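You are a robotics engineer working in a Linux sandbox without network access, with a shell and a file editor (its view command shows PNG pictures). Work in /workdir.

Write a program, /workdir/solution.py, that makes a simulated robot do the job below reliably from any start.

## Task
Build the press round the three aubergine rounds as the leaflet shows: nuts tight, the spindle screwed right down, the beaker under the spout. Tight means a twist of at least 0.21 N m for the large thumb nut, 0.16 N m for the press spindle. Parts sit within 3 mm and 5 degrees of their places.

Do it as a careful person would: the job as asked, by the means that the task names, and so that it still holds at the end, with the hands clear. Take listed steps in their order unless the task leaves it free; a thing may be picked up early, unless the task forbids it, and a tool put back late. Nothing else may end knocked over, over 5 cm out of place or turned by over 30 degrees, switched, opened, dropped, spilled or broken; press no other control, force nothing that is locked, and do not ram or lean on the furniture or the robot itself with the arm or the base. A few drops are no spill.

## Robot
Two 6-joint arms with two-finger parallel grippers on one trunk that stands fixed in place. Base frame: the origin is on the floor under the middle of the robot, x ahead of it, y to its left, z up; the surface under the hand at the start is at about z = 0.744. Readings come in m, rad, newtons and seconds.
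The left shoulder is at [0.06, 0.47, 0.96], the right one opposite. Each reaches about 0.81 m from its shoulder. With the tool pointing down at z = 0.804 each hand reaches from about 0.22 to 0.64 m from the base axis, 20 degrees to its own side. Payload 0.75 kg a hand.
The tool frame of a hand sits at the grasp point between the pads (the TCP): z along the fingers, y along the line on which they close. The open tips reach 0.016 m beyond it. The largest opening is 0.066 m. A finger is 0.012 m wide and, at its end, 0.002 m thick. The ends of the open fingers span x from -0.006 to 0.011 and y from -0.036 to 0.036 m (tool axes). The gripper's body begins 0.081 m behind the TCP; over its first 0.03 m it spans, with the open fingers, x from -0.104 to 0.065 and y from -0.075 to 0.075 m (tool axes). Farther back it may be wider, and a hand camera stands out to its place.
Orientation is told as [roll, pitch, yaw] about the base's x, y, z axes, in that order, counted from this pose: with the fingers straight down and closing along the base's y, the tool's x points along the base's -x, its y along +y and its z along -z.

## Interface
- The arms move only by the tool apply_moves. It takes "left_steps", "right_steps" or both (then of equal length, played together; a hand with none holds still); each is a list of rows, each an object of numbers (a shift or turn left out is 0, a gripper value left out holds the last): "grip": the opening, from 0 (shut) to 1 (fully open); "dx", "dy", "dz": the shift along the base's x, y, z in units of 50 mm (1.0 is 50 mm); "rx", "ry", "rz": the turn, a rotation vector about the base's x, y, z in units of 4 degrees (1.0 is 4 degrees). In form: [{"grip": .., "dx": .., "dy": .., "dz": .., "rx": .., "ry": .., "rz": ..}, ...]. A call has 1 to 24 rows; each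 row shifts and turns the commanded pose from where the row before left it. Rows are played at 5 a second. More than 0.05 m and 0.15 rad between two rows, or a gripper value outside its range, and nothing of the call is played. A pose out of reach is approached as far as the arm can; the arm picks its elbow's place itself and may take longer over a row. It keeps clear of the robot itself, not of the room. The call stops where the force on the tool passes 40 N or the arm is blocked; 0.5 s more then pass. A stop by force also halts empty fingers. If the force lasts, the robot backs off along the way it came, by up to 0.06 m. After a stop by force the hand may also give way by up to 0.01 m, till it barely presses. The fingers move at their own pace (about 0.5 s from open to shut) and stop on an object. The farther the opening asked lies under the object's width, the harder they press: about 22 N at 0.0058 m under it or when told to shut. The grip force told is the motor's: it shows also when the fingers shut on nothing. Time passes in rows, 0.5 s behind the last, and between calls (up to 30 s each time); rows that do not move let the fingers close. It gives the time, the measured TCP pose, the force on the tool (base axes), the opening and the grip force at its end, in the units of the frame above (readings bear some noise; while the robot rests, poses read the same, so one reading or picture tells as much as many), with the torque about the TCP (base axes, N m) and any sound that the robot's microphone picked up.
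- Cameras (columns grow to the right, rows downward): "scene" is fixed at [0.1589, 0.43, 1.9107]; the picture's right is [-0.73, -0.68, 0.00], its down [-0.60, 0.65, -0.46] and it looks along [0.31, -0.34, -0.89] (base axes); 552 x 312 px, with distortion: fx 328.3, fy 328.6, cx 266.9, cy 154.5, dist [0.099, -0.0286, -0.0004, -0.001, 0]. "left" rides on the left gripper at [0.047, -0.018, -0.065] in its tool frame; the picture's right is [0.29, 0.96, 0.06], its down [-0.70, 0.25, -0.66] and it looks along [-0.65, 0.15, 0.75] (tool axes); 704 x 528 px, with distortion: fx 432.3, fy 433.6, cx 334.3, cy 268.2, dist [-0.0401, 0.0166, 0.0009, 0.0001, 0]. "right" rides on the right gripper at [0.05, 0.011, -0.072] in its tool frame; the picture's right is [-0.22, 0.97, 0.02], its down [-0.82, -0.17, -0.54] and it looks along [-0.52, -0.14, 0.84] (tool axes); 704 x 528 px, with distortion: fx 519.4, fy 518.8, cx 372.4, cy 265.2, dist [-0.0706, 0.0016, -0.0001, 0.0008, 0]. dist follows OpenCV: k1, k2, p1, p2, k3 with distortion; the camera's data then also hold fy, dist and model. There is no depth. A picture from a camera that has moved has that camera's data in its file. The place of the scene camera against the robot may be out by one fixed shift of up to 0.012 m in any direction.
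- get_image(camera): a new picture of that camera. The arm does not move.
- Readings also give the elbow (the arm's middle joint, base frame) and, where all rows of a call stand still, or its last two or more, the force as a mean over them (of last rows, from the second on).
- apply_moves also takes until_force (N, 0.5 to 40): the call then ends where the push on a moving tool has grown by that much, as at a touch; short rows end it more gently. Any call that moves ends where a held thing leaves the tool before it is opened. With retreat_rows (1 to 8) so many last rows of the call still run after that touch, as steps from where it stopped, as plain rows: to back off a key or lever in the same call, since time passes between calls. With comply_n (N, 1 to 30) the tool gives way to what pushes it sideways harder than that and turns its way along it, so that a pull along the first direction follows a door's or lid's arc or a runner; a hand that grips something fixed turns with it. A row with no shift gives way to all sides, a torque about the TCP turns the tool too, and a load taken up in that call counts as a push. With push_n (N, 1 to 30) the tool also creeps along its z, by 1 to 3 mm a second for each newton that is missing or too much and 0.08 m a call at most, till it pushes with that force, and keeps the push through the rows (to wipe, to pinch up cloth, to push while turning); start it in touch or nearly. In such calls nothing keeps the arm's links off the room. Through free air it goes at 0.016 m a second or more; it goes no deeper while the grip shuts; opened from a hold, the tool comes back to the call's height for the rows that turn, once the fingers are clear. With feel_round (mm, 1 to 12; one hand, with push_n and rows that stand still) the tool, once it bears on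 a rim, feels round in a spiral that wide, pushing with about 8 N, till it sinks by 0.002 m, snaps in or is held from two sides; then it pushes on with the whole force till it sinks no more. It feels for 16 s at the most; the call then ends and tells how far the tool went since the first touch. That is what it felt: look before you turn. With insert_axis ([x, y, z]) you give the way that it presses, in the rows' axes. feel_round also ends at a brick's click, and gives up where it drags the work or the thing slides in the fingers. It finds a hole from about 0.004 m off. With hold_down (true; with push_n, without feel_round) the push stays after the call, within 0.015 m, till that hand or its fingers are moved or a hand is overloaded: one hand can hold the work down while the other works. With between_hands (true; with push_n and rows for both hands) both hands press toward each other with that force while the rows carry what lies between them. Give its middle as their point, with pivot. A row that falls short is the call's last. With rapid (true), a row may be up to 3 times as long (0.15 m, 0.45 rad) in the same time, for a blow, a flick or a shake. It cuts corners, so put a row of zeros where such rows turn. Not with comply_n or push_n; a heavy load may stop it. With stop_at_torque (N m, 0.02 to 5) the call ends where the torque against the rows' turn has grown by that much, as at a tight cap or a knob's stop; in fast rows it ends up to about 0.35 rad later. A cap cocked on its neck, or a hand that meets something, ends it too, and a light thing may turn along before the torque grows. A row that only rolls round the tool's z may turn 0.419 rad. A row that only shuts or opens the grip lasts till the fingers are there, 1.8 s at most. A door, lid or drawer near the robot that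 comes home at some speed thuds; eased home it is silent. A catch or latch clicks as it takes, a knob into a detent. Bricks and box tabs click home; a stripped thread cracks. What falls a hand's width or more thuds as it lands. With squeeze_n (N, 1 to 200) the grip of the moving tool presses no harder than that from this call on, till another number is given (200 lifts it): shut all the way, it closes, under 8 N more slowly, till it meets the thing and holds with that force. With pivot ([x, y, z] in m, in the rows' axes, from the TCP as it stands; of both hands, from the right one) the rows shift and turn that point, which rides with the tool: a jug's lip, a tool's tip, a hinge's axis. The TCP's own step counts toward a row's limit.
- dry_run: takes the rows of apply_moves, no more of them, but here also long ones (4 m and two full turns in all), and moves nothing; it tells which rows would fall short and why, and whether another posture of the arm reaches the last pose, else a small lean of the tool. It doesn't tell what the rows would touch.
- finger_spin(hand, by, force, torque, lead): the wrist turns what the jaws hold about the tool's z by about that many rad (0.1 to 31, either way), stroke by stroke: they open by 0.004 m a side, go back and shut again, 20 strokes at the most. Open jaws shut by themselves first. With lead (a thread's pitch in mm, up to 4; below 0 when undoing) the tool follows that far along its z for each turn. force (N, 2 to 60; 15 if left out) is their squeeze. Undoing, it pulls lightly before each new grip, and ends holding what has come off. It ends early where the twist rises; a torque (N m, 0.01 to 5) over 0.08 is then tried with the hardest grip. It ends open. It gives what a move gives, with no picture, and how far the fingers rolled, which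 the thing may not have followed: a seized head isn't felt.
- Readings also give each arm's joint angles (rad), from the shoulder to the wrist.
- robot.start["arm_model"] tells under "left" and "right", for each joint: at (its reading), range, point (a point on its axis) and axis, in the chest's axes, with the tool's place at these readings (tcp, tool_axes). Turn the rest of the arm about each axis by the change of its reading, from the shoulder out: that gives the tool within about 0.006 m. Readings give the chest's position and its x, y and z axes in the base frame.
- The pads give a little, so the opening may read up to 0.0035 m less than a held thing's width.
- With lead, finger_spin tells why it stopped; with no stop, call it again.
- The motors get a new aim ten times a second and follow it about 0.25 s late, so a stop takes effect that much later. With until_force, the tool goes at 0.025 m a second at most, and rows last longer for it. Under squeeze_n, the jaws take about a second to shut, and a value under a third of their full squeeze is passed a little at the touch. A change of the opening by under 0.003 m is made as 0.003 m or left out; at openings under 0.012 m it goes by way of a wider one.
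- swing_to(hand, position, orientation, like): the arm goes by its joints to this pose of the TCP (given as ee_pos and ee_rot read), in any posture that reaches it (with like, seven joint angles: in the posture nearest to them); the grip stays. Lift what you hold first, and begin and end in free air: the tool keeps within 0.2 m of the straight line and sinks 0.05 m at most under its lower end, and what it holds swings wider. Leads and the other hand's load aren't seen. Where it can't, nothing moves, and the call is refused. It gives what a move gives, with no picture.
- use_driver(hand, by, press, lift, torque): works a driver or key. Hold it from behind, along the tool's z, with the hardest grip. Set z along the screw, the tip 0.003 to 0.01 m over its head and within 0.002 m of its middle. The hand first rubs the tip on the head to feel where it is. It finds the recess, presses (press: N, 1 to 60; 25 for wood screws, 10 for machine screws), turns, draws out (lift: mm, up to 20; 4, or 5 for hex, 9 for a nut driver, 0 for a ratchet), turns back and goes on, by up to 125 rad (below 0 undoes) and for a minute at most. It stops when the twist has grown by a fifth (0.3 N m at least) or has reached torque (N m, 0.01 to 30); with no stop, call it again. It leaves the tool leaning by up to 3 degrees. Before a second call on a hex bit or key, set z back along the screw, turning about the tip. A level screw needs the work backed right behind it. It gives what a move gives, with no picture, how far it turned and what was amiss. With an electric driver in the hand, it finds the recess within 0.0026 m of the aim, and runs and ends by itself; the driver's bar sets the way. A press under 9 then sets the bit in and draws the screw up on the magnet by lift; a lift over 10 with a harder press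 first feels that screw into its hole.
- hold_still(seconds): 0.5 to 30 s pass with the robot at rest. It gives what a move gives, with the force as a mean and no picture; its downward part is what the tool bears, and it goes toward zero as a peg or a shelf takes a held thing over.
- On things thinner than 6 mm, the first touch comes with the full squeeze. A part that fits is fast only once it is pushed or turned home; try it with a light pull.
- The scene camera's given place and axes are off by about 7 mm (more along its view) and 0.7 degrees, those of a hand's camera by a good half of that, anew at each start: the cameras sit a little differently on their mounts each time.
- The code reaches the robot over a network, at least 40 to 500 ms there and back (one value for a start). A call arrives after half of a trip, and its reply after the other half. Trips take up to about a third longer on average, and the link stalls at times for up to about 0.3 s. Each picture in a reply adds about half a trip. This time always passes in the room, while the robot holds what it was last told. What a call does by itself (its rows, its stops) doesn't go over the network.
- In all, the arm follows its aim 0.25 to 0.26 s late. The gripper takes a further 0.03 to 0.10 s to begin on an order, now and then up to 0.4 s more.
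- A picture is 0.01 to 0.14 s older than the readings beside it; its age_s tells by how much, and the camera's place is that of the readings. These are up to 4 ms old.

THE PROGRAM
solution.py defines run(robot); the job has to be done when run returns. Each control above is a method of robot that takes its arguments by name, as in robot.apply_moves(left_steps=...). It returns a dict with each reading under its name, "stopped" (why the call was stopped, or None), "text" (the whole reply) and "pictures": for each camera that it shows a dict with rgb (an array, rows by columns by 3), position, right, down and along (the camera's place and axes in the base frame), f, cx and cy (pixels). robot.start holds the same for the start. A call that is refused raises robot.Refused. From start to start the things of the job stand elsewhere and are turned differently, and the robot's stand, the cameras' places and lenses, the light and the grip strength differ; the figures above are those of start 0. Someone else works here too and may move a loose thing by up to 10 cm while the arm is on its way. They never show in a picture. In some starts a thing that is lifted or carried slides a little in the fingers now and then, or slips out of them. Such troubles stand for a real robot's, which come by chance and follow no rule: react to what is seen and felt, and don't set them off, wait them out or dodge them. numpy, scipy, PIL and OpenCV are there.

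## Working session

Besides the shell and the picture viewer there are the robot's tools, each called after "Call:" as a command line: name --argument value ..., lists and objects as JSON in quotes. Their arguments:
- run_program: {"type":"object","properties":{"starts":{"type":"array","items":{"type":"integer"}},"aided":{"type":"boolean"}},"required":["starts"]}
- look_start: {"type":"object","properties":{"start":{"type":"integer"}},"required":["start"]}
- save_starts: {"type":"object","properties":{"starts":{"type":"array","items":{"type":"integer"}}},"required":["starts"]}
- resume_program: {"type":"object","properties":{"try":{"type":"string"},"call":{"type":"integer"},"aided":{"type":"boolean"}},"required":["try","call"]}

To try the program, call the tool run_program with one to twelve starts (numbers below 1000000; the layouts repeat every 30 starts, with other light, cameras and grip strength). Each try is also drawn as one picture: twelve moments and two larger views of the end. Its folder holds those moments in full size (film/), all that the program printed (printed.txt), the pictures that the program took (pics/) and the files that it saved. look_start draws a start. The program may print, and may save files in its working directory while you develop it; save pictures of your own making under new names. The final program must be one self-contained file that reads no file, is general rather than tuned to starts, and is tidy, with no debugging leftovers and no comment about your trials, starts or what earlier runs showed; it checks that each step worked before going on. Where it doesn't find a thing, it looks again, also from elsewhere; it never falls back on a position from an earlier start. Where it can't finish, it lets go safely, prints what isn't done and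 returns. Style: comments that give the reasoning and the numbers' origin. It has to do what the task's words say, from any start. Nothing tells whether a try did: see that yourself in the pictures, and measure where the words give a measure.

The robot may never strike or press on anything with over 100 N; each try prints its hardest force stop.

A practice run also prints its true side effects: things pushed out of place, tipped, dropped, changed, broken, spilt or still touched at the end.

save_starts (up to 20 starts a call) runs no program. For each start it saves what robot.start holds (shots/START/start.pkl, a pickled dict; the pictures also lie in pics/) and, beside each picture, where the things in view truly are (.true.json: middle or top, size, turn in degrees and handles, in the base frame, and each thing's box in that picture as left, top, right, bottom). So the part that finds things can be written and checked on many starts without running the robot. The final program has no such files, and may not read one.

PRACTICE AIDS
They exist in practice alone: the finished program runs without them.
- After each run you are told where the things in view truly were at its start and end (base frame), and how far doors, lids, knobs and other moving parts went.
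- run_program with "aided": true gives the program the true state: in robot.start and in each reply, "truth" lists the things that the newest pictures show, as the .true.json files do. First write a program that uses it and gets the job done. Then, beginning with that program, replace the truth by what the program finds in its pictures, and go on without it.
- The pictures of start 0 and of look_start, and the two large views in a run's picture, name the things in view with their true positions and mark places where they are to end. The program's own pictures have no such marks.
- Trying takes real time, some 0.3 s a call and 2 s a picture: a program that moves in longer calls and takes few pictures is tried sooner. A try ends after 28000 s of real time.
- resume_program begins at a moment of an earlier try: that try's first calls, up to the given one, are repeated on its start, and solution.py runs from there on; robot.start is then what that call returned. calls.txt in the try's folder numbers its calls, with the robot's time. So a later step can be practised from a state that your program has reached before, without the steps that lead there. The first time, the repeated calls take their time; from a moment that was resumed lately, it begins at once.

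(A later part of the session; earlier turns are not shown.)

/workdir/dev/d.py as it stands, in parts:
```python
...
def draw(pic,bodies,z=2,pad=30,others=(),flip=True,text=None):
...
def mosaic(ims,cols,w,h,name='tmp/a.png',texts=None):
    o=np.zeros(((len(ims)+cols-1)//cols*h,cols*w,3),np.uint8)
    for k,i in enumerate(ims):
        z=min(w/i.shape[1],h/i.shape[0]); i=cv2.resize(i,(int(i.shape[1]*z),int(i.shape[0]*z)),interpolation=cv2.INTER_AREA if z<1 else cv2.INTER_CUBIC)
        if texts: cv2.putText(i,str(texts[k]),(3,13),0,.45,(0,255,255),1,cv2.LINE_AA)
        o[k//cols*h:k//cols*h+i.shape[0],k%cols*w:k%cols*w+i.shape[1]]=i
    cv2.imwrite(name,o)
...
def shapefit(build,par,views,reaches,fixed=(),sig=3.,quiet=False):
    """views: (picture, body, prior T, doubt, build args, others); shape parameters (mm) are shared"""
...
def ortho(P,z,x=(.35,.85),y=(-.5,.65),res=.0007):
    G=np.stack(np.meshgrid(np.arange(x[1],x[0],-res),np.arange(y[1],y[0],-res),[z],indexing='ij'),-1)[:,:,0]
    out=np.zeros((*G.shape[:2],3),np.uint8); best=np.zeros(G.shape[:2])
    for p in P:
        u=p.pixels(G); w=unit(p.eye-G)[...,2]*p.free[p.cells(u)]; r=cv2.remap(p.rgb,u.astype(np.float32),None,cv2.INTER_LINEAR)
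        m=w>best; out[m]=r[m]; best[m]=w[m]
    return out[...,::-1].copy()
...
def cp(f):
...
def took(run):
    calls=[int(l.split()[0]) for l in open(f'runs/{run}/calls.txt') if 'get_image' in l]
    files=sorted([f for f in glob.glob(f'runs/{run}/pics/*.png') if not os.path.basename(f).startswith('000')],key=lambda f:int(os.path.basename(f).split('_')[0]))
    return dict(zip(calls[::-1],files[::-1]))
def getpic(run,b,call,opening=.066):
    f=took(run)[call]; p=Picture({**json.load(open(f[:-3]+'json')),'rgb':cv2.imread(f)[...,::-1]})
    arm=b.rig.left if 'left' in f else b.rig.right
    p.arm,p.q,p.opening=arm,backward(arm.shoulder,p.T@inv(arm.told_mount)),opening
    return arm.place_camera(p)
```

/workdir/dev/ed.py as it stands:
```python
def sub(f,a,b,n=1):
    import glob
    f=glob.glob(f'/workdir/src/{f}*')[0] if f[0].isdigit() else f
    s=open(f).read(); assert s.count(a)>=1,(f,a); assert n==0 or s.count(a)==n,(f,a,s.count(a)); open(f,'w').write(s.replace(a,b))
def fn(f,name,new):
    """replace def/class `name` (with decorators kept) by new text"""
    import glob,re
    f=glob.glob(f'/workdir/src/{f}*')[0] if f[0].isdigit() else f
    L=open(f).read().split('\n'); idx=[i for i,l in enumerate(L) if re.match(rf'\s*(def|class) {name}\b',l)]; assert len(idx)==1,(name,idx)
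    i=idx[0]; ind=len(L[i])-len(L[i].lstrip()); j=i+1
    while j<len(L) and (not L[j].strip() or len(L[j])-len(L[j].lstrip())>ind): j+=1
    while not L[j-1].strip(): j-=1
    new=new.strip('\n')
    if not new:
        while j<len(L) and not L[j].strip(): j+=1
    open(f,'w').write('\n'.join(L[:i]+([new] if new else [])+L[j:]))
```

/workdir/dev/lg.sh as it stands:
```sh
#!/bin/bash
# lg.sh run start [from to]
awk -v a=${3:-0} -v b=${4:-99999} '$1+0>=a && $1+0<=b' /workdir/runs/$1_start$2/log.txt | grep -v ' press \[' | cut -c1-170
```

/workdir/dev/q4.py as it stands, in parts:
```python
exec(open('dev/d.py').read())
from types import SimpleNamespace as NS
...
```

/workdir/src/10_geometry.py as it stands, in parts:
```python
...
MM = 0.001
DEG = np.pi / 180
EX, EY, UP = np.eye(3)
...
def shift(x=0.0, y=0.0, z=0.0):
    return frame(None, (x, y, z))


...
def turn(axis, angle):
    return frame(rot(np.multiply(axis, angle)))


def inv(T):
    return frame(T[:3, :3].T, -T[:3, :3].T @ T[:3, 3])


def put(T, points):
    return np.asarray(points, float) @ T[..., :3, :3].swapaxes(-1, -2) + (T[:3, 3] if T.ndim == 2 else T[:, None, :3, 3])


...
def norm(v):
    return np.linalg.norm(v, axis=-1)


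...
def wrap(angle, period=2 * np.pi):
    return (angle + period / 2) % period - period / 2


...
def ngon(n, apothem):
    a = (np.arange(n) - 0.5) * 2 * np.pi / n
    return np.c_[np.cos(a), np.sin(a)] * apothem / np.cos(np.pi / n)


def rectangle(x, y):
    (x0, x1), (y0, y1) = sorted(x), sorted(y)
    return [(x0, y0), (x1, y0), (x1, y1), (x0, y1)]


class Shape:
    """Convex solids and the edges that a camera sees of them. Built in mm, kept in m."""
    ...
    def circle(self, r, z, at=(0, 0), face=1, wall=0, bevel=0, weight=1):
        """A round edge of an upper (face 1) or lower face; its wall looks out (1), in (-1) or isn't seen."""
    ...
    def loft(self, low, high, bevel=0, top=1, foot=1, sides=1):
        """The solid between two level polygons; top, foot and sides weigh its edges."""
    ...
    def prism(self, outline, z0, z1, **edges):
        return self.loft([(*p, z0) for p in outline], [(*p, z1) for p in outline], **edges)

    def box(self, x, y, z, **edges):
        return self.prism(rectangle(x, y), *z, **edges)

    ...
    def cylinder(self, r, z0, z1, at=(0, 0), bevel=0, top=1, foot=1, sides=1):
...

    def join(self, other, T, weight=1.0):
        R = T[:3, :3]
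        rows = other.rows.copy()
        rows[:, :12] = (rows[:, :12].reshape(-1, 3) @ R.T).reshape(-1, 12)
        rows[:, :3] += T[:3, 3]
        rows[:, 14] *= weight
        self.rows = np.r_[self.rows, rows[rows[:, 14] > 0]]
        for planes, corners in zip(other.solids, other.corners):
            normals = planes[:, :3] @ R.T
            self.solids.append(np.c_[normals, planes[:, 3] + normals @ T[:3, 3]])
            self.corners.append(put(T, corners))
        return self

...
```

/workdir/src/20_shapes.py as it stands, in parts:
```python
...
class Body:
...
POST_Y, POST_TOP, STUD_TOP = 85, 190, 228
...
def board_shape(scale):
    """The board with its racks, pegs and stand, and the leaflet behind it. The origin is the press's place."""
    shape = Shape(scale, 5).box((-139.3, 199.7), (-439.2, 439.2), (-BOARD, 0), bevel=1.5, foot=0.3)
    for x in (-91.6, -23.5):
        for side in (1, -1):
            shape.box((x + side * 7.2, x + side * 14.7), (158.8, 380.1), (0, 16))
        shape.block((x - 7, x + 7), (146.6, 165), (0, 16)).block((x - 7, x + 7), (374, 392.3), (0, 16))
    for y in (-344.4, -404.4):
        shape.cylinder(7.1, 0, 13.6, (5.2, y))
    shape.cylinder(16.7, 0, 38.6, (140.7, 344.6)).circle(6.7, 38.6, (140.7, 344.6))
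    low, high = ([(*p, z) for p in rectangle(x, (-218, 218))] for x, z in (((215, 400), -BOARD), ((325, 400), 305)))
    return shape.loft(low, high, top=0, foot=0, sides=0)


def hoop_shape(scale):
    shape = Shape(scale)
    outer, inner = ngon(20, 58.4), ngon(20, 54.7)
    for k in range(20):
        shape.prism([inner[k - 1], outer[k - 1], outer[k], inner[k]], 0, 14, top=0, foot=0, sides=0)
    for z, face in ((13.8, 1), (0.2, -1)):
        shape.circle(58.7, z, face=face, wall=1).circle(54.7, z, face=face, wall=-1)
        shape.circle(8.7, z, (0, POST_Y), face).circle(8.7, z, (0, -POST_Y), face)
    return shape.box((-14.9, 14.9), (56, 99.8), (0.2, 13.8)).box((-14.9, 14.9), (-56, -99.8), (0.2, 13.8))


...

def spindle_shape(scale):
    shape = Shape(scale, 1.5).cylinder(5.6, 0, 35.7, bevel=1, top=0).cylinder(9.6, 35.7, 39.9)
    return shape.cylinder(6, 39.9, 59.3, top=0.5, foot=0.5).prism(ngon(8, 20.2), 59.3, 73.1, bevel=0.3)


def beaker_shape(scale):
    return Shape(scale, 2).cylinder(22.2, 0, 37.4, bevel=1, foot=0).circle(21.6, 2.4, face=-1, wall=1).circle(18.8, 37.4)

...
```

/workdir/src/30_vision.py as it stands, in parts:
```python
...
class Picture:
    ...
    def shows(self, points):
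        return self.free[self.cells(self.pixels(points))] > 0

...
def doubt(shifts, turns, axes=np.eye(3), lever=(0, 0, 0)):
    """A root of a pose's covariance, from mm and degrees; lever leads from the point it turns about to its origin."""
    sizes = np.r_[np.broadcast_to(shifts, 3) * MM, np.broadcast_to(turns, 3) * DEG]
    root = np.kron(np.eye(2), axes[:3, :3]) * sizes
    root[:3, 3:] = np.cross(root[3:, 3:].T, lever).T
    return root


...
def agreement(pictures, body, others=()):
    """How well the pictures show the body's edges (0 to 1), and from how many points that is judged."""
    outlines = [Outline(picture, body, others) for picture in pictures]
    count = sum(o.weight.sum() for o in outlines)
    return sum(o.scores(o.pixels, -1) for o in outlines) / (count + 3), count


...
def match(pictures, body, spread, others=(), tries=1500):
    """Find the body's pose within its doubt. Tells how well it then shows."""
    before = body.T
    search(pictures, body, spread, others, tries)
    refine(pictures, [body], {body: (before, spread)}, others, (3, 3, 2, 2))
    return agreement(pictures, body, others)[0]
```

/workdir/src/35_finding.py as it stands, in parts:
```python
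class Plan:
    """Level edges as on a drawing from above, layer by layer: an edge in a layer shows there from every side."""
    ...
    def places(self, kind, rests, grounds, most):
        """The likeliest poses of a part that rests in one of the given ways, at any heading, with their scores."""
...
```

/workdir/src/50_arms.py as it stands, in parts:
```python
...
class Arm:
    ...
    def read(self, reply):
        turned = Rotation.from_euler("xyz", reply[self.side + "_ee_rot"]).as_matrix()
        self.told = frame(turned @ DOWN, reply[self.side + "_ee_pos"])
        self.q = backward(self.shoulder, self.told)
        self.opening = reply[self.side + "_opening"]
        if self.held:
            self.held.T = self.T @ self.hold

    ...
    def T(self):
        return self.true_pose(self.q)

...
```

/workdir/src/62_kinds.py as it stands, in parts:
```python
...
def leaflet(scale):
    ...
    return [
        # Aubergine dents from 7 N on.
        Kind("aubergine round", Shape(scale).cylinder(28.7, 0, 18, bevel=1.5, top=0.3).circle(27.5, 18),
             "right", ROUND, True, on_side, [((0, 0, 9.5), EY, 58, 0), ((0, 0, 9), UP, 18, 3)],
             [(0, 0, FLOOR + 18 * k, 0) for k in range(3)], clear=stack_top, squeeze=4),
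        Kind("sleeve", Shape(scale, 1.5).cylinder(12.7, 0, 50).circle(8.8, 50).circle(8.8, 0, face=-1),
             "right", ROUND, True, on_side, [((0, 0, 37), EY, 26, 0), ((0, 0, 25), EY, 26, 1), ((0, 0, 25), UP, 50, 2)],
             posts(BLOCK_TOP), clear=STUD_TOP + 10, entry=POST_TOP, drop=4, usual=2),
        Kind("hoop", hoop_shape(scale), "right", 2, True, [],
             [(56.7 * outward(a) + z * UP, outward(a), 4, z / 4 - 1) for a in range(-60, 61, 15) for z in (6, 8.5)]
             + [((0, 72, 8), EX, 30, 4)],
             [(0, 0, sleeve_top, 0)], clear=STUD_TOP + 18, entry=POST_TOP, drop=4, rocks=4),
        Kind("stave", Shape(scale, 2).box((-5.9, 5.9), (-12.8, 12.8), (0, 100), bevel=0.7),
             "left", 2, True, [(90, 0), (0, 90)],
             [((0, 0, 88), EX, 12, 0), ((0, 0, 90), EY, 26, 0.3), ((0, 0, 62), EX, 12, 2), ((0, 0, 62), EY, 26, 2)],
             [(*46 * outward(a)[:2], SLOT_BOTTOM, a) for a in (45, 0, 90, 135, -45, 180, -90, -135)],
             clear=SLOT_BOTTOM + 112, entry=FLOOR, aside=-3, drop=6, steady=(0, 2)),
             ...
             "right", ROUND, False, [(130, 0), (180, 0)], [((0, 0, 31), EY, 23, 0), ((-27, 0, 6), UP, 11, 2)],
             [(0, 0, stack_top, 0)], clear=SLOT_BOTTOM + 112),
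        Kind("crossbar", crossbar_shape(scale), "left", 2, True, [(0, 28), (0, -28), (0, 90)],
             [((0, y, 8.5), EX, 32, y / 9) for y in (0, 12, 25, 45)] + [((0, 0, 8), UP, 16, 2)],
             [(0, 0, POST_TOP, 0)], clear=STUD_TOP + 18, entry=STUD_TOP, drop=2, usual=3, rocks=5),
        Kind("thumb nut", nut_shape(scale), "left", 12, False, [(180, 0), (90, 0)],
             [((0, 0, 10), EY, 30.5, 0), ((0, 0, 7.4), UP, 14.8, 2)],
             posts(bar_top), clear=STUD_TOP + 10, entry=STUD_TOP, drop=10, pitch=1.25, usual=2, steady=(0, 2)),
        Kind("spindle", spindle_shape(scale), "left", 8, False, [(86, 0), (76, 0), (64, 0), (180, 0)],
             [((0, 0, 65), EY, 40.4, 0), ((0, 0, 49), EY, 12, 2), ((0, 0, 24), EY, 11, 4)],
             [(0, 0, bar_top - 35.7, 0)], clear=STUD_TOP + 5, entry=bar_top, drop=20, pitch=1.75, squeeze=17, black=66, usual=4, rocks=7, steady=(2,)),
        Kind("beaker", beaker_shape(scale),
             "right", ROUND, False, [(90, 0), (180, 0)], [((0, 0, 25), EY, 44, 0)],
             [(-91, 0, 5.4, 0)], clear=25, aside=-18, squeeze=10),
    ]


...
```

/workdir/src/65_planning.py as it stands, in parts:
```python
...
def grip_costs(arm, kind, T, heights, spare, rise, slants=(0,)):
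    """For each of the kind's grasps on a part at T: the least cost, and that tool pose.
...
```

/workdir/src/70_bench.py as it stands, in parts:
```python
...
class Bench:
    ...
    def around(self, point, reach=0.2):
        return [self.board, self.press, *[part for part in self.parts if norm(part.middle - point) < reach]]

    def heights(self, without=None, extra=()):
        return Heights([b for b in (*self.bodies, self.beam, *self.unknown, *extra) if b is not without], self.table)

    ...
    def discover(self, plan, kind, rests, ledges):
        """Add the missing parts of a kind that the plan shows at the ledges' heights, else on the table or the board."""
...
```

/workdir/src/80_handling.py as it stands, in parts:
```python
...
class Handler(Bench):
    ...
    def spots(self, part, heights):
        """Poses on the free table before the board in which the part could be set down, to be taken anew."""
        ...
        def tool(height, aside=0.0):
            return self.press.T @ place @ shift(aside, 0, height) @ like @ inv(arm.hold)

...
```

View /workdir/tmp/a.png

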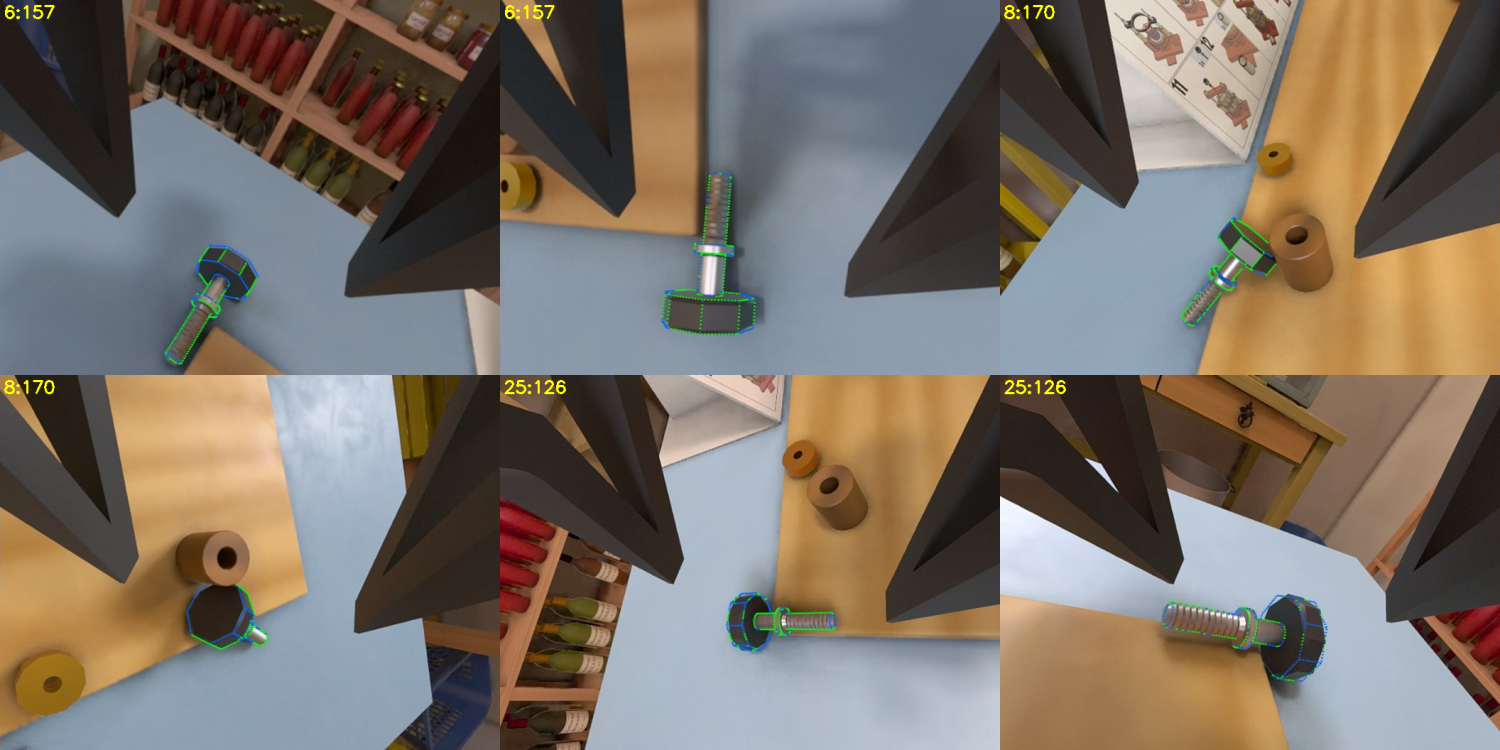

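```bash
cd /workdir && ls runs/*/cp_survey.pkl | tr '\n' ' '; cat > dev/s1.py <<'E'
exec(open('dev/d.py').read())
np.set_printoptions(precision=2)
for n in (6,8,25):
    b=cp(f'024_start{n}/'+('fail_spindle0' if n!=25 else 'crossbar0'))
    p=[p for p in b.parts if p.kind.name=='spindle'][0]; k=p.kind
    print(n,'middle',p.middle,'axis',p.T[:3,2],'knob',put(p.T,[0,0,.062]),'dist',norm(p.middle-b.rig.left.shoulder),'table',b.table)
    H=b.heights(p); arm=b.rig.left
    tk,poses=grip_costs(arm,k,p.T,H,5,.025,(0,8,-8,16,-16,24,-24))
    goal=b.press.T@k.places[0]@shift(z=k.drop); rise=k.clear-k.places[0][2,3]-k.drop
    on=[grip_costs(a,k,goal,H,2.5,rise)[0] for a in b.rig.arms]
    sp=b.spots(p,H); th=np.array([[grip_costs(a,k,T,H,5,.025)[0] for a in b.rig.arms] for T in sp])
    print(len(sp),'spots')
    for i,g in enumerate(k.grasps):
        if tk[i]<150 or n==6 and min(on[0][i],on[1][i],th[:,:,i].min())<60: print(i,round(g.width*1000),g.tool[:3,2],g.tool[:3,1],'take %.1f'%tk[i],poses[i][:3,2],'goal %.1f %.1f'%(on[0][i],on[1][i]),'spots',th[:,:,i].min(0))
E
python dev/s1.py > tmp/s1.txt; wc tmp/s1.txt; grep middle tmp/s1.txt; grep -B1000 "^8 middle" tmp/s1.txt | cut -c1-140 | awk 'NR%2==0' | head -60
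```

```text
runs/015_start0/cp_survey.pkl runs/019_start0/cp_survey.pkl runs/019_start10/cp_survey.pkl runs/019_start13/cp_survey.pkl runs/019_start14/cp_survey.pkl runs/019_start3/cp_survey.pkl runs/019_start6/cp_survey.pkl runs/019_start9/cp_survey.pkl runs/020_start0/cp_survey.pkl runs/020_start22/cp_survey.pkl runs/020_start3/cp_survey.pkl runs/024_start11/cp_survey.pkl runs/024_start19/cp_survey.pkl runs/024_start25/cp_survey.pkl runs/024_start6/cp_survey.pkl runs/024_start8/cp_survey.pkl runs/024_start9/cp_survey.pkl   300  5940 30215 tmp/s1.txt
6 middle [0.75 0.44 0.75] axis [0.97 0.01 0.25] knob [0.78 0.44 0.76] dist 0.7206547544076455 table 0.7396299048308
8 middle [0.75 0.33 0.75] axis [-0.65 -0.65  0.39] knob [0.74 0.32 0.76] dist 0.7363633828799427 table 0.7327954632188369
25 middle [0.75 0.42 0.77] axis [ 1.   -0.01  0.04] knob [0.77 0.42 0.77] dist 0.7151555651271291 table 0.7505160822737768
32 spots
1 37 [0.97 0.   0.26] [-0. -1. -0.] take 102.5 [ 0.49  0.   -0.87] goal 204.1 204.1 spots [0.18 0.18]
3 37 [0.99 0.   0.13] [-0. -1. -0.] take 102.4 [ 0.37  0.   -0.93] goal 203.7 203.7 spots [0.1 0.1]
5 37 [ 1.  0. -0.] [-0. -1. -0.] take 102.3 [ 0.25  0.   -0.97] goal 7.6 104.3 spots [0.04 0.04]
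7 37 [ 0.99  0.   -0.13] [-0. -1. -0.] take 102.3 [ 0.12  0.   -0.99] goal 2.9 4.2 spots [0.01 0.01]
9 37 [ 0.97  0.   -0.26] [-0. -1. -0.] take 102.3 [-0.01  0.   -1.  ] goal 1.7 1.7 spots [0. 0.]
11 37 [ 0.92  0.   -0.38] [-0. -1. -0.] take 102.3 [-0.14 -0.   -0.99] goal 1.4 1.3 spots [0.04 0.03]
13 37 [ 0.87  0.   -0.5 ] [-0. -1. -0.] take 102.3 [-0.27 -0.   -0.96] goal 1.1 1.1 spots [0.07 0.06]
15 37 [ 0.79  0.   -0.61] [-0. -1. -0.] take 102.4 [-0.39 -0.   -0.92] goal 0.8 0.8 spots [0.15 0.14]
17 37 [ 0.71  0.   -0.71] [-0. -1. -0.] take 102.5 [-0.51 -0.   -0.86] goal 0.6 3.3 spots [0.44 0.34]
19 37 [ 0.61  0.   -0.79] [-0. -1. -0.] take 102.6 [-0.62 -0.   -0.79] goal 0.5 102.3 spots [0.59 0.54]
21 37 [ 0.5   0.   -0.87] [-0. -1. -0.] take 102.7 [-0.71 -0.   -0.7 ] goal 0.4 102.2 spots [0.78 0.8 ]
23 37 [ 0.38  0.   -0.92] [-0. -1. -0.] take 102.9 [-0.8  -0.01 -0.6 ] goal 0.3 102.1 spots [1.83 1.8 ]
25 37 [ 0.26  0.   -0.97] [-0. -1. -0.] take 103.1 [-0.87 -0.01 -0.49] goal 102.0 102.0 spots [100.25 100.22]
27 37 [ 0.13  0.   -0.99] [-0. -1. -0.] take 103.3 [-0.93 -0.01 -0.37] goal 102.0 102.0 spots [100.49 100.46]
29 37 [ 0.  0. -1.] [-0. -1. -0.] take 103.2 [-0.97 -0.01 -0.25] goal 102.0 102.0 spots [100.44 100.42]
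31 37 [-0.13  0.   -0.99] [-0. -1. -0.] take 103.0 [-0.93 -0.01 -0.37] goal 102.0 102.0 spots [100.14 100.12]
33 37 [-0.26  0.   -0.97] [-0. -1. -0.] take 102.8 [-0.87 -0.01 -0.49] goal 102.0 102.0 spots [99.85 99.87]
35 37 [-0.38  0.   -0.92] [-0. -1. -0.] take 102.6 [-0.8  -0.01 -0.6 ] goal 0.1 102.1 spots [99.64 99.63]
37 37 [-0.5   0.   -0.87] [-0. -1. -0.] take 102.4 [-0.71 -0.   -0.7 ] goal 0.2 102.2 spots [1.28 1.29]
39 37 [-0.61  0.   -0.79] [-0. -1. -0.] take 102.3 [-0.62 -0.   -0.79] goal 0.3 0.3 spots [0.34 0.35]
41 37 [-0.71  0.   -0.71] [-0. -1. -0.] take 102.2 [-0.51 -0.   -0.86] goal 0.5 0.4 spots [0.23 0.21]
43 37 [-0.79  0.   -0.61] [-0. -1. -0.] take 102.1 [-0.39 -0.   -0.92] goal 0.8 0.8 spots [0.12 0.12]
45 37 [-0.87  0.   -0.5 ] [-0. -1. -0.] take 102.1 [-0.27 -0.   -0.96] goal 1.1 1.1 spots [0.05 0.06]
47 37 [-0.92  0.   -0.38] [-0. -1. -0.] take 102.0 [-0.14 -0.   -0.99] goal 1.4 1.4 spots [0.02 0.02]
49 37 [-0.97  0.   -0.26] [-0. -1. -0.] take 102.0 [-0.01  0.   -1.  ] goal 1.7 1.8 spots [0. 0.]
51 37 [-0.99  0.   -0.13] [-0. -1. -0.] take 102.0 [ 0.12  0.   -0.99] goal 2.9 4.5 spots [0.01 0.01]
53 37 [-1.  0. -0.] [-0. -1. -0.] take 102.0 [ 0.25  0.   -0.97] goal 104.3 104.3 spots [0.07 0.05]
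55 37 [-0.99  0.    0.13] [-0. -1. -0.] take 102.1 [ 0.37  0.   -0.93] goal 203.7 203.7 spots [0.24 0.25]
57 37 [-0.97  0.    0.26] [-0. -1. -0.] take 102.2 [ 0.49  0.   -0.87] goal 204.1 204.1 spots [0.22 0.21]
59 11 [0.97 0.   0.26] [-0. -1. -0.] take 102.5 [ 0.49  0.   -0.87] goal 204.1 204.1 spots [0.18 0.18]
61 11 [0.99 0.   0.13] [-0. -1. -0.] take 102.4 [ 0.37  0.   -0.93] goal 203.6 203.7 spots [0.1 0.1]
63 11 [-0.99  0.    0.13] [-0. -1. -0.] take 102.1 [ 0.37  0.   -0.93] goal 203.7 203.7 spots [0.13 0.13]
65 11 [-0.97  0.    0.26] [-0. -1. -0.] take 102.2 [ 0.49  0.   -0.87] goal 204.1 204.1 spots [0.22 0.22]
67 10 [0.97 0.   0.26] [-0. -1. -0.] take 102.5 [ 0.49  0.   -0.87] goal 204.0 204.1 spots [0.48 0.48]
69 10 [0.99 0.   0.13] [-0. -1. -0.] take 102.4 [ 0.37  0.   -0.93] goal 203.6 203.6 spots [0.4 0.4]
71 10 [ 1.  0. -0.] [-0. -1. -0.] take 102.3 [ 0.25  0.   -0.97] goal 104.2 103.7 spots [0.34 0.34]
73 10 [ 0.99  0.   -0.13] [-0. -1. -0.] take 102.3 [ 0.12  0.   -0.99] goal 102.3 103.2 spots [0.31 0.31]
75 10 [ 0.97  0.   -0.26] [-0. -1. -0.] take 102.3 [-0.01  0.   -1.  ] goal 5.5 6.0 spots [0. 0.]
77 10 [ 0.92  0.   -0.38] [-0. -1. -0.] take 102.3 [-0.14 -0.   -0.99] goal 5.2 5.2 spots [0.32 0.32]
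79 10 [ 0.87  0.   -0.5 ] [-0. -1. -0.] take 102.3 [-0.27 -0.   -0.96] goal 4.9 4.9 spots [0.45 0.44]
81 10 [ 0.79  0.   -0.61] [-0. -1. -0.] take 102.4 [-0.39 -0.   -0.92] goal 4.6 4.6 spots [0.44 0.44]
83 10 [-0.79  0.   -0.61] [-0. -1. -0.] take 102.1 [-0.39 -0.   -0.92] goal 4.6 4.6 spots [0.42 0.42]
85 10 [-0.87  0.   -0.5 ] [-0. -1. -0.] take 102.1 [-0.27 -0.   -0.96] goal 4.9 4.9 spots [0.35 0.36]
87 10 [-0.92  0.   -0.38] [-0. -1. -0.] take 102.0 [-0.14 -0.   -0.99] goal 5.2 5.2 spots [0.32 0.32]
89 10 [-0.97  0.   -0.26] [-0. -1. -0.] take 102.0 [-0.01  0.   -1.  ] goal 5.6 6.0 spots [0. 0.]
91 10 [-0.99  0.   -0.13] [-0. -1. -0.] take 102.0 [ 0.12  0.   -0.99] goal 102.3 103.1 spots [0.33 0.32]
93 10 [-1.  0. -0.] [-0. -1. -0.] take 102.0 [ 0.25  0.   -0.97] goal 104.3 104.0 spots [0.38 0.38]
95 10 [-0.99  0.    0.13] [-0. -1. -0.] take 102.1 [ 0.37  0.   -0.93] goal 203.7 203.7 spots [0.42 0.42]
97 10 [-0.97  0.    0.26] [-0. -1. -0.] take 100.8 [ 0.49  0.   -0.87] goal 204.1 204.1 spots [0.56 0.53]
```

```bash
cd /workdir && dev/lg.sh 024 11 133 290 | cut -c1-150 | awk 'NR<16 || NR%4==0 || NR>44'; cat > dev/s2.py <<'E'
exec(open('dev/d.py').read())
np.set_printoptions(precision=2)
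ims=[];tx=[]
for n,c in ((6,157),(9,136),(11,133),(25,126),(8,170)):
    b=cp(f'024_start{n}/crossbar0'); run=f'024_start{n}'
    p=[p for p in b.parts if p.kind.name=='spindle'][0]; k=p.kind
    calls=[x for x in sorted(took(run)) if x<=c][-2:]
    P=[getpic(run,b,x) for x in calls]; T0=p.T; out=[]
    for sp in np.arange(0,45,7.5):
        p.T=T0@turn(UP,sp*DEG); s=match(P,p,doubt(2.5,(3,3,3),lever=p.T[:3,3]-p.middle),b.around(p.middle),3000)
        up=p.T[2,:3]; out.append((s,np.degrees(wrap(np.arctan2(up[1],up[0]),np.pi/4)),p.T))
    print(n,[(round(a,2),round(c)) for a,c,_ in out]); p.T=max(out,key=lambda o:o[0])[2]; print('  axis',p.T[:3,2],'knob z',(put(p.T,[0,0,66.2*k.shape.mm])[2]-b.table)/k.shape.mm,'tip z',(p.T[2,3]-b.table)/k.shape.mm)
    ims+=[draw(q,[p],3,20) for q in P]; tx+=[n,n]
mosaic(ims,5,300,400,texts=tx)
E
python dev/s2.py
```

```text
133 423s followed spindle [0.44 0.4  0.38] [-0.92  0.48  0.06 10.45 -4.34 11.81] v0133.jpg
133 423s glance 0.520 193.117 
138 432s plan spindle left 6.668 38.324 [-0.87  0.   -0.5 ] [ 0.58 -0.17 -0.79] False 
139 432s glance 0.480 243.825 
140 434s at grasp [-1.25 -0.22 -0.3   0.87  6.38  1.85] 
141 436s gripped 39.100 38.324 [-0.25  0.26  0.19 -1.25  4.59 -1.82] 
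142 440s turn 1.060 
150 472s followed spindle [0.42 0.38 0.35] [   1.9    -2.29   -0.71  -32.81  -34.91 -123.48] v0150.jpg
150 472s turn 1.211 
156 493s followed spindle [0.4  0.37 0.34] [-0.77 -0.41 -0.17 -8.74  5.5  20.53] v0156.jpg
163 509s followed spindle [0.44 0.41 0.37] [ 0.26  0.26 -0.09  7.28  0.33 -6.2 ] v0163.jpg
164 514s peck [0. 0.] [-1.4   0.09 -3.87] [ 0.4 -2.3  6.8] 
165 517s placed [-0.81  0.78  0.83 -2.4  -1.68 -5.58] 
172 533s followed spindle [0.45 0.41 0.39] [ -0.21  -0.79  -0.21 -25.24 -22.07  13.5 ] v0172.jpg
172 533s checked 8.959 1.921 [-0.47 -0.67  8.92] 
172 533s CHECKPOINT spindle0 
188 605s turned 8.094 [ 1.02  0.81  1.3   0.42 -1.25  1.88] 0.150 40.700 15.400 
204 679s turned 6.434 [ 0.89  0.79  1.46 -2.63 -3.15  8.61] 0.180 40.700 15.500 
220 750s turned 4.774 [ 1.09  0.3   1.83 -0.66 -1.4   7.63] 0.160 40.700 15.500 
236 819s turned 3.113 [ 1.17  0.19  1.48 -2.65 -1.32  3.45] 0.190 40.700 15.800 
252 885s turned 1.453 [ 0.17  0.12  1.74 -0.78 -2.36  6.27] 0.090 40.700 14.800 
259 916s turned 1.038 [ 0.17  0.11  2.42 -1.55 -7.6   5.14] 0.120 40.700 15.100 
267 947s turned 0.623 [ 0.67  0.28  1.6   1.36 -8.31 12.26] 0.220 40.600 15.100 
271 962s turned 0.208 [ 0.25 -0.11  2.17 -3.33 -8.77 -0.5 ] 0.090 40.500 15.000 
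272 969s turned 0.208 [ 0.18  0.93  2.05  2.21 -0.33  7.78] 0.150 39.200 15.600 
273 976s turned 0.208 [ 0.77  1.19  1.89  0.81 10.23 27.31] 0.640 39.300 15.900 
277 994s turned 0.000 [-0.04  0.41  1.07 -0.73 -2.25  2.13] 0.160 38.900 15.200 
278 1000s turned 0.000 [ 0.67  0.33  0.94 -1.88  6.19 12.21] 0.370 40.700 16.800 
285 1024s followed spindle [0.4  0.37 0.39] [  -0.75   -0.38    0.76  -12.98   25.76 -149.75] v0285.jpg
285 1024s checked 0.762 1.651 [-0.83 -0.1   0.76] 
285 1024s CHECKPOINT spindle0t 
288 1035s handhold left [ 0.37 -0.44 -0.82] 0.040 [ 0.31  0.39  2.48 -2.95 -5.43 -0.15] 
6 [(np.float64(0.39), 0), (np.float64(0.39), -5), (np.float64(0.37), -8), (np.float64(0.33), -21), (np.float64(0.34), 13), (np.float64(0.38), 4)]
  axis [0.97 0.01 0.24] knob z 22.551377784884174 tip z 6.774675475513032
9 [(np.float64(0.39), 0), (np.float64(0.38), -2), (np.float64(0.33), -12), (np.float64(0.31), -21), (np.float64(0.33), 11), (np.float64(0.39), 0)]
  axis [-0.89 -0.4   0.22] knob z 20.915543710733267 tip z 6.628956216009368
11 [(np.float64(0.44), 0), (np.float64(0.44), 0), (np.float64(0.34), -10), (np.float64(0.32), -21), (np.float64(0.38), 6), (np.float64(0.44), 0)]
  axis [-0.28  0.93  0.22] knob z 33.61853732222359 tip z 18.866227196901256
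25 [(np.float64(0.31), -5), (np.float64(0.43), -22), (np.float64(0.43), -22), (np.float64(0.43), -22), (np.float64(0.42), 22), (np.float64(0.31), 2)]
  axis [ 1.   -0.02 -0.  ] knob z 21.506577342623075 tip z 21.72512972180991
8 [(np.float64(0.35), -10), (np.float64(0.3), -16), (np.float64(0.32), 19), (np.float64(0.44), 2), (np.float64(0.43), 1), (np.float64(0.4), 0)]
  axis [-0.66 -0.65  0.39] knob z 33.0191894776234 tip z 7.073554095948026
```

View /workdir/tmp/a.png

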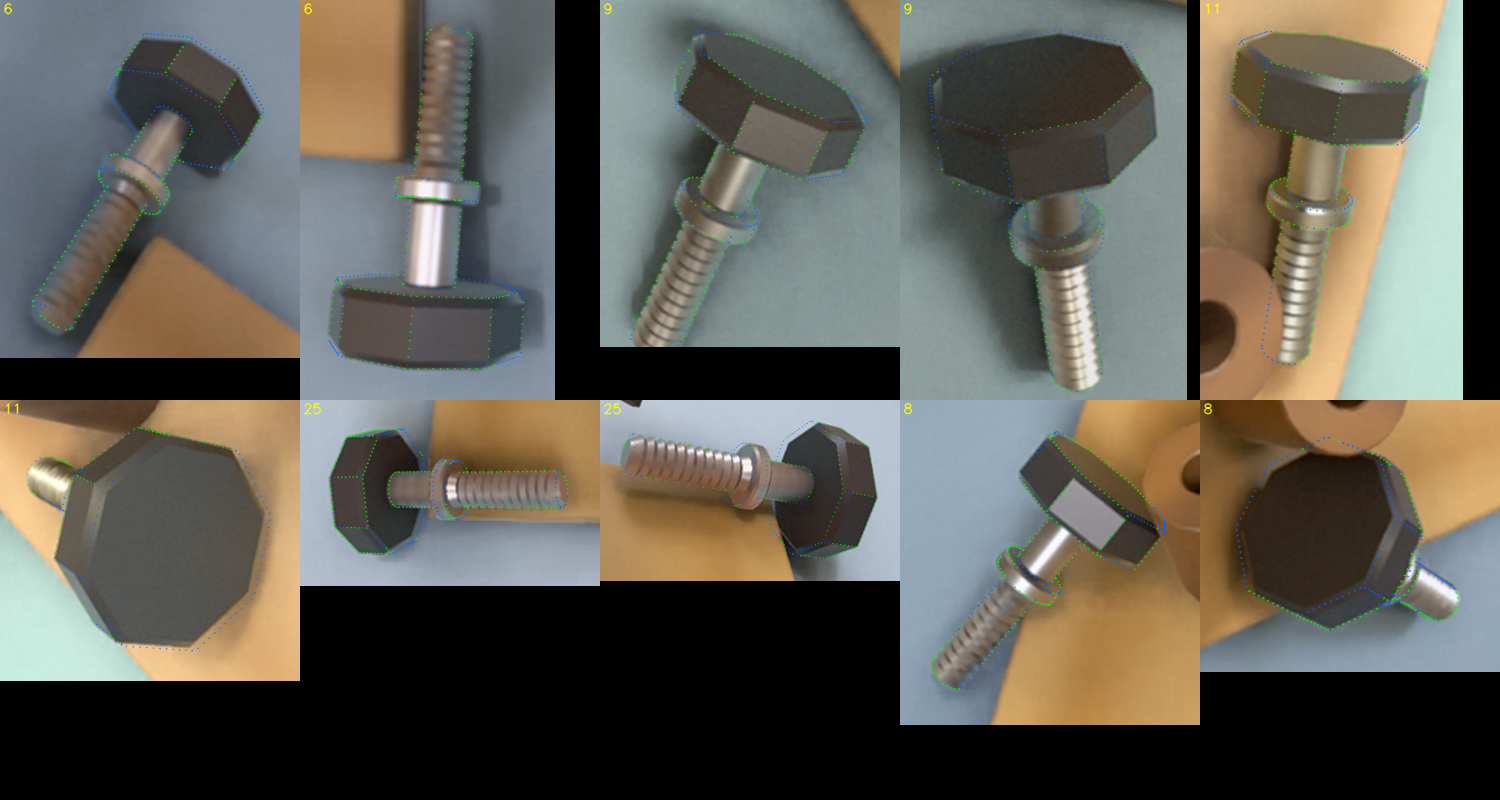

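```bash
cd /workdir && cat > dev/s3.py <<'E'
exec(open('dev/d.py').read())
np.set_printoptions(precision=2)
def ring(r,z): return [(*p,z) for p in ngon(8,r)]
def build(p,s):
    shape = Shape(s, 1.5).cylinder(p.r0, 0, p.z1, bevel=1, top=0).cylinder(p.r1, p.z1, p.z2)
    shape.cylinder(p.r2, p.z2, p.z3, top=0.5, foot=0.5).prism(ngon(8, p.r3), p.z4, p.z5)
    return shape.loft(ring(p.r4,p.z3),ring(p.r3,p.z4),top=0,sides=0).loft(ring(p.r3,p.z5),ring(p.r5,p.z6),foot=0,sides=0)
par=dict(r0=5.6,z1=35.7,r1=9.6,z2=39.9,r2=6,z3=59,r3=20.2,z4=61,z5=71.5,z6=73.8,r4=18.5,r5=18)
V=[]
for n,c in ((6,157),(6,129),(9,136),(11,133),(25,126),(8,170),(8,143)):
    b=cp(f'024_start{n}/crossbar0'); run=f'024_start{n}'; s=b.board.shape.mm/MM
    p=[p for p in b.parts if p.kind.name=='spindle'][0]; k=p.kind; p.shape=build(type('o',(),par),s)
    calls=[x for x in sorted(took(run)) if x<=c][-2:]
    P=[getpic(run,b,x) for x in calls]; T0=p.T; out=[]
    for sp in np.arange(0,45,11):
        p.T=T0@turn(UP,sp*DEG); out.append((match(P,p,doubt(2.5,(3,3,3),lever=p.T[:3,3]-p.middle),b.around(p.middle),3000),p.T))
    print(n,max(o[0] for o in out)); p.T=max(out,key=lambda o:o[0])[1]
    for q in P: V.append((q,Body(p.shape,p.T),p.T,doubt(.7,1),(s,),[b.board]))
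print(shapefit(build,par,V,(5,4,3,3,2,2)))
print([round(float(agreement([v[0]],v[1],v[5])[0]),2) for v in V])
b=cp('024_start19/survey'); run='024_start19'; P=[getpic(run,b,x) for x in sorted(took(run)) if 36<x<=50]
o=ortho(P,b.table+.01,(.55,.95),(.1,.75),.0008)
mosaic([draw(v[0],[v[1]],3,20) for v in V[4:10]],3,250,300,'tmp/b.png'); a=cv2.imread('tmp/b.png')
cv2.imwrite('tmp/a.png',np.hstack([a,cv2.resize(o,(975,600))]))
E
python dev/s3.py;  dev/lg.sh 024 19 0 130 | grep spindle
```

```text
6 0.4588292644516663
6 0.42216555703745046
9 0.4385850113835281
11 0.5176399415343882
25 0.5629253138142932
8 0.5366929006079917
8 0.49795986508532963
r0=5.65, z1=35.81, r1=9.95, z2=39.35, r2=6.06, z3=59.18, r3=20.34, z4=61.12, z5=71.20, z6=73.15, r4=18.42, r5=18.48
[0.76 0.8  0.74 0.8  0.87 0.71 0.83 0.83 0.81 0.82 0.82 0.85 0.82 0.86]
[0.48, 0.55, 0.49, 0.55, 0.58, 0.47, 0.58, 0.61, 0.58, 0.58, 0.54, 0.59, 0.59, 0.54]
61 142s spindle [0.35 0.32 0.31 0.29 0.27 0.21] 
<run_path>.Mishap: a spindle is not to be found
```

View /workdir/tmp/a.png

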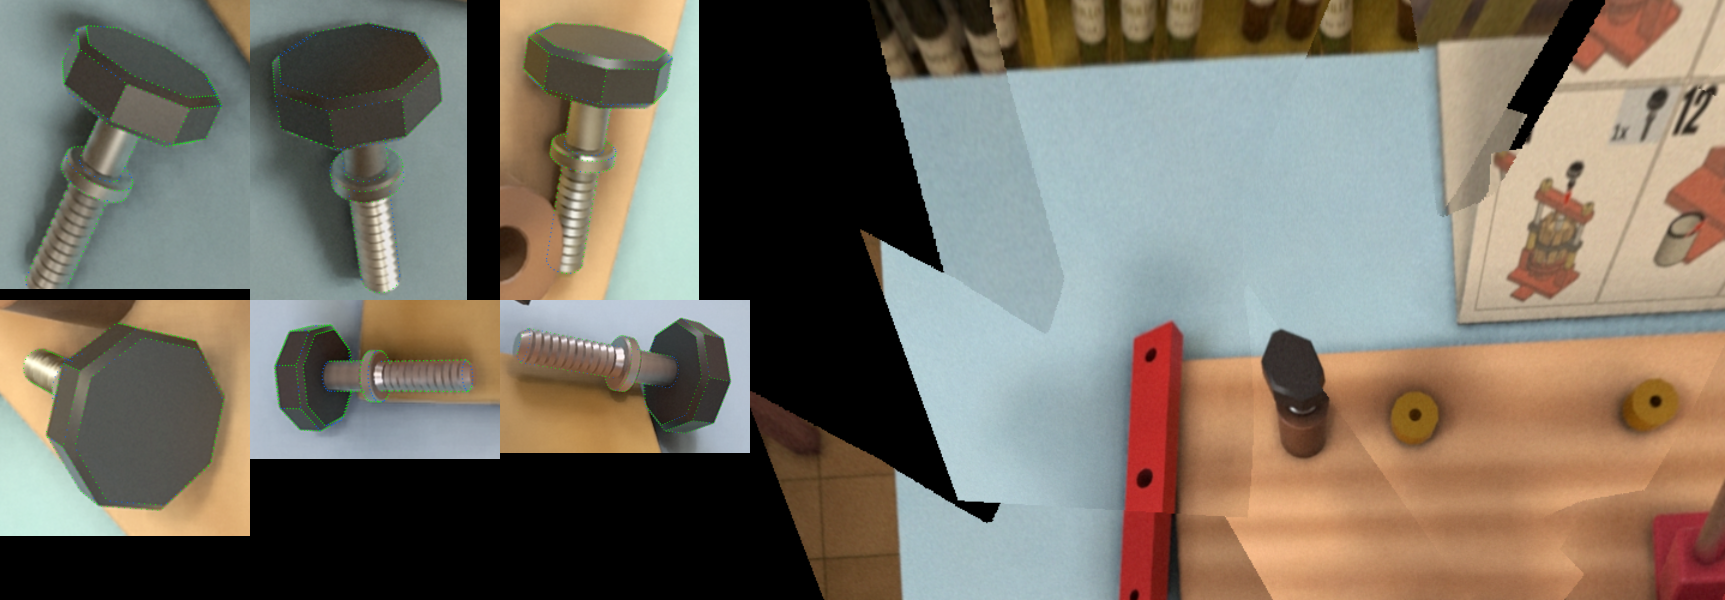

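```bash
cd /workdir && cat > tmp/e.py <<'E'
exec(open('dev/ed.py').read())
fn('20','spindle_shape','''
def spindle_shape(scale):
    shape = Shape(scale, 1.5).cylinder(5.65, 0, 35.8, bevel=1, top=0).cylinder(9.95, 35.8, 39.4)
    shape.cylinder(6, 39.4, 59.2, top=0.5, foot=0.5)
    a, b, c, d = ([(*p, z) for p in ngon(8, r)] for r, z in ((18.4, 59.2), (20.3, 61.1), (20.3, 71.2), (18.4, 73.1)))
    return shape.loft(a, b, top=0, sides=0).loft(b, c).loft(c, d, foot=0, sides=0)
''')
sub('10','''    def join(self''','''    def tube(self, inside, outside, z0, z1, at=(0, 0), corners=20):
        inner, outer = ngon(corners, inside) + at, ngon(corners, outside * 0.995) + at
        for k in range(corners):
            self.prism([inner[k - 1], outer[k - 1], outer[k], inner[k]], z0, z1, top=0, foot=0, sides=0)
        for z, face in ((z0, -1), (z1, 1)):
            self.circle(outside, z, at, face, wall=1).circle(inside, z, at, face, wall=-1)
        return self

    def join(self''')
fn('20','hoop_shape','''
def hoop_shape(scale):
    shape = Shape(scale).tube(54.7, 58.7, 0.2, 13.8)
    for side in (1, -1):
        shape.box((-14.9, 14.9), (side * 56, side * 99.8), (0.2, 13.8))
        shape.circle(8.7, 13.8, (0, side * POST_Y)).circle(8.7, 0.2, (0, side * POST_Y), -1)
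    return shape
''')
sub('20','shape.cylinder(16.7, 0, 38.6, (140.7, 344.6)).circle(6.7, 38.6, (140.7, 344.6))','shape.tube(6.7, 16.7, 0, 38.6, (140.7, 344.6), 12)')
E
python tmp/e.py; cat > dev/s4.py <<'E'
exec(open('dev/d.py').read())
np.set_printoptions(precision=2)
ims=[]
for n in (19,25,6,8,9,11):
    run=f'024_start{n}'; b=cp(run+'/survey'); P=[q for q in [getpic(run,b,x) for x in sorted(took(run)) if x<=62] if q.arm.side=='left']
    k=b.kinds[7]; b.parts=[p for p in b.parts if p.kind is not k]; b.unknown=[]
    corners = put(b.board.T, [(*p, 0) for p in rectangle((-0.19, 0.31), (0.06, 0.6))])
    b.discover(Plan(P,corners.min(0)[:2], corners.max(0)[:2]),k,k.rests[:k.usual],())
    p=b.parts[-1]; print(n,p.kind.name,put(inv(b.board.T),p.T[:3,3])/k.shape.mm,p.T[:3,2])
    if n==19: ims=[draw(q,[p],4,30,[b.board]) for q in P if q.shows(p.middle)]
mosaic(ims[-6:],6,250,330)
E
python dev/s4.py
```

```text
spindle [0.96 0.42 0.4  0.38 0.37 0.31]
19 spindle [140.41 347.15   2.67] [ 0.01 -0.    1.  ]
spindle [0.56 0.42 0.42 0.4  0.39 0.37]
25 spindle [142.78 432.47   5.27] [0.98 0.01 0.2 ]
spindle [0.57 0.47 0.45 0.41 0.41 0.29]
6 spindle [-43.89 427.38  -3.43] [0.91 0.36 0.22]
spindle [0.8  0.5  0.46 0.43 0.42 0.41]
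8 spindle [218.41 384.29  -7.48] [-0.53 -0.72  0.45]
spindle [0.72 0.61 0.57 0.52 0.5  0.44]
9 spindle [279.61 369.18  -7.22] [-0.9  -0.35  0.27]
spindle [0.97 0.51 0.45 0.45 0.38 0.35]
11 spindle [176.49 336.39   5.22] [-0.29  0.93  0.24]
```

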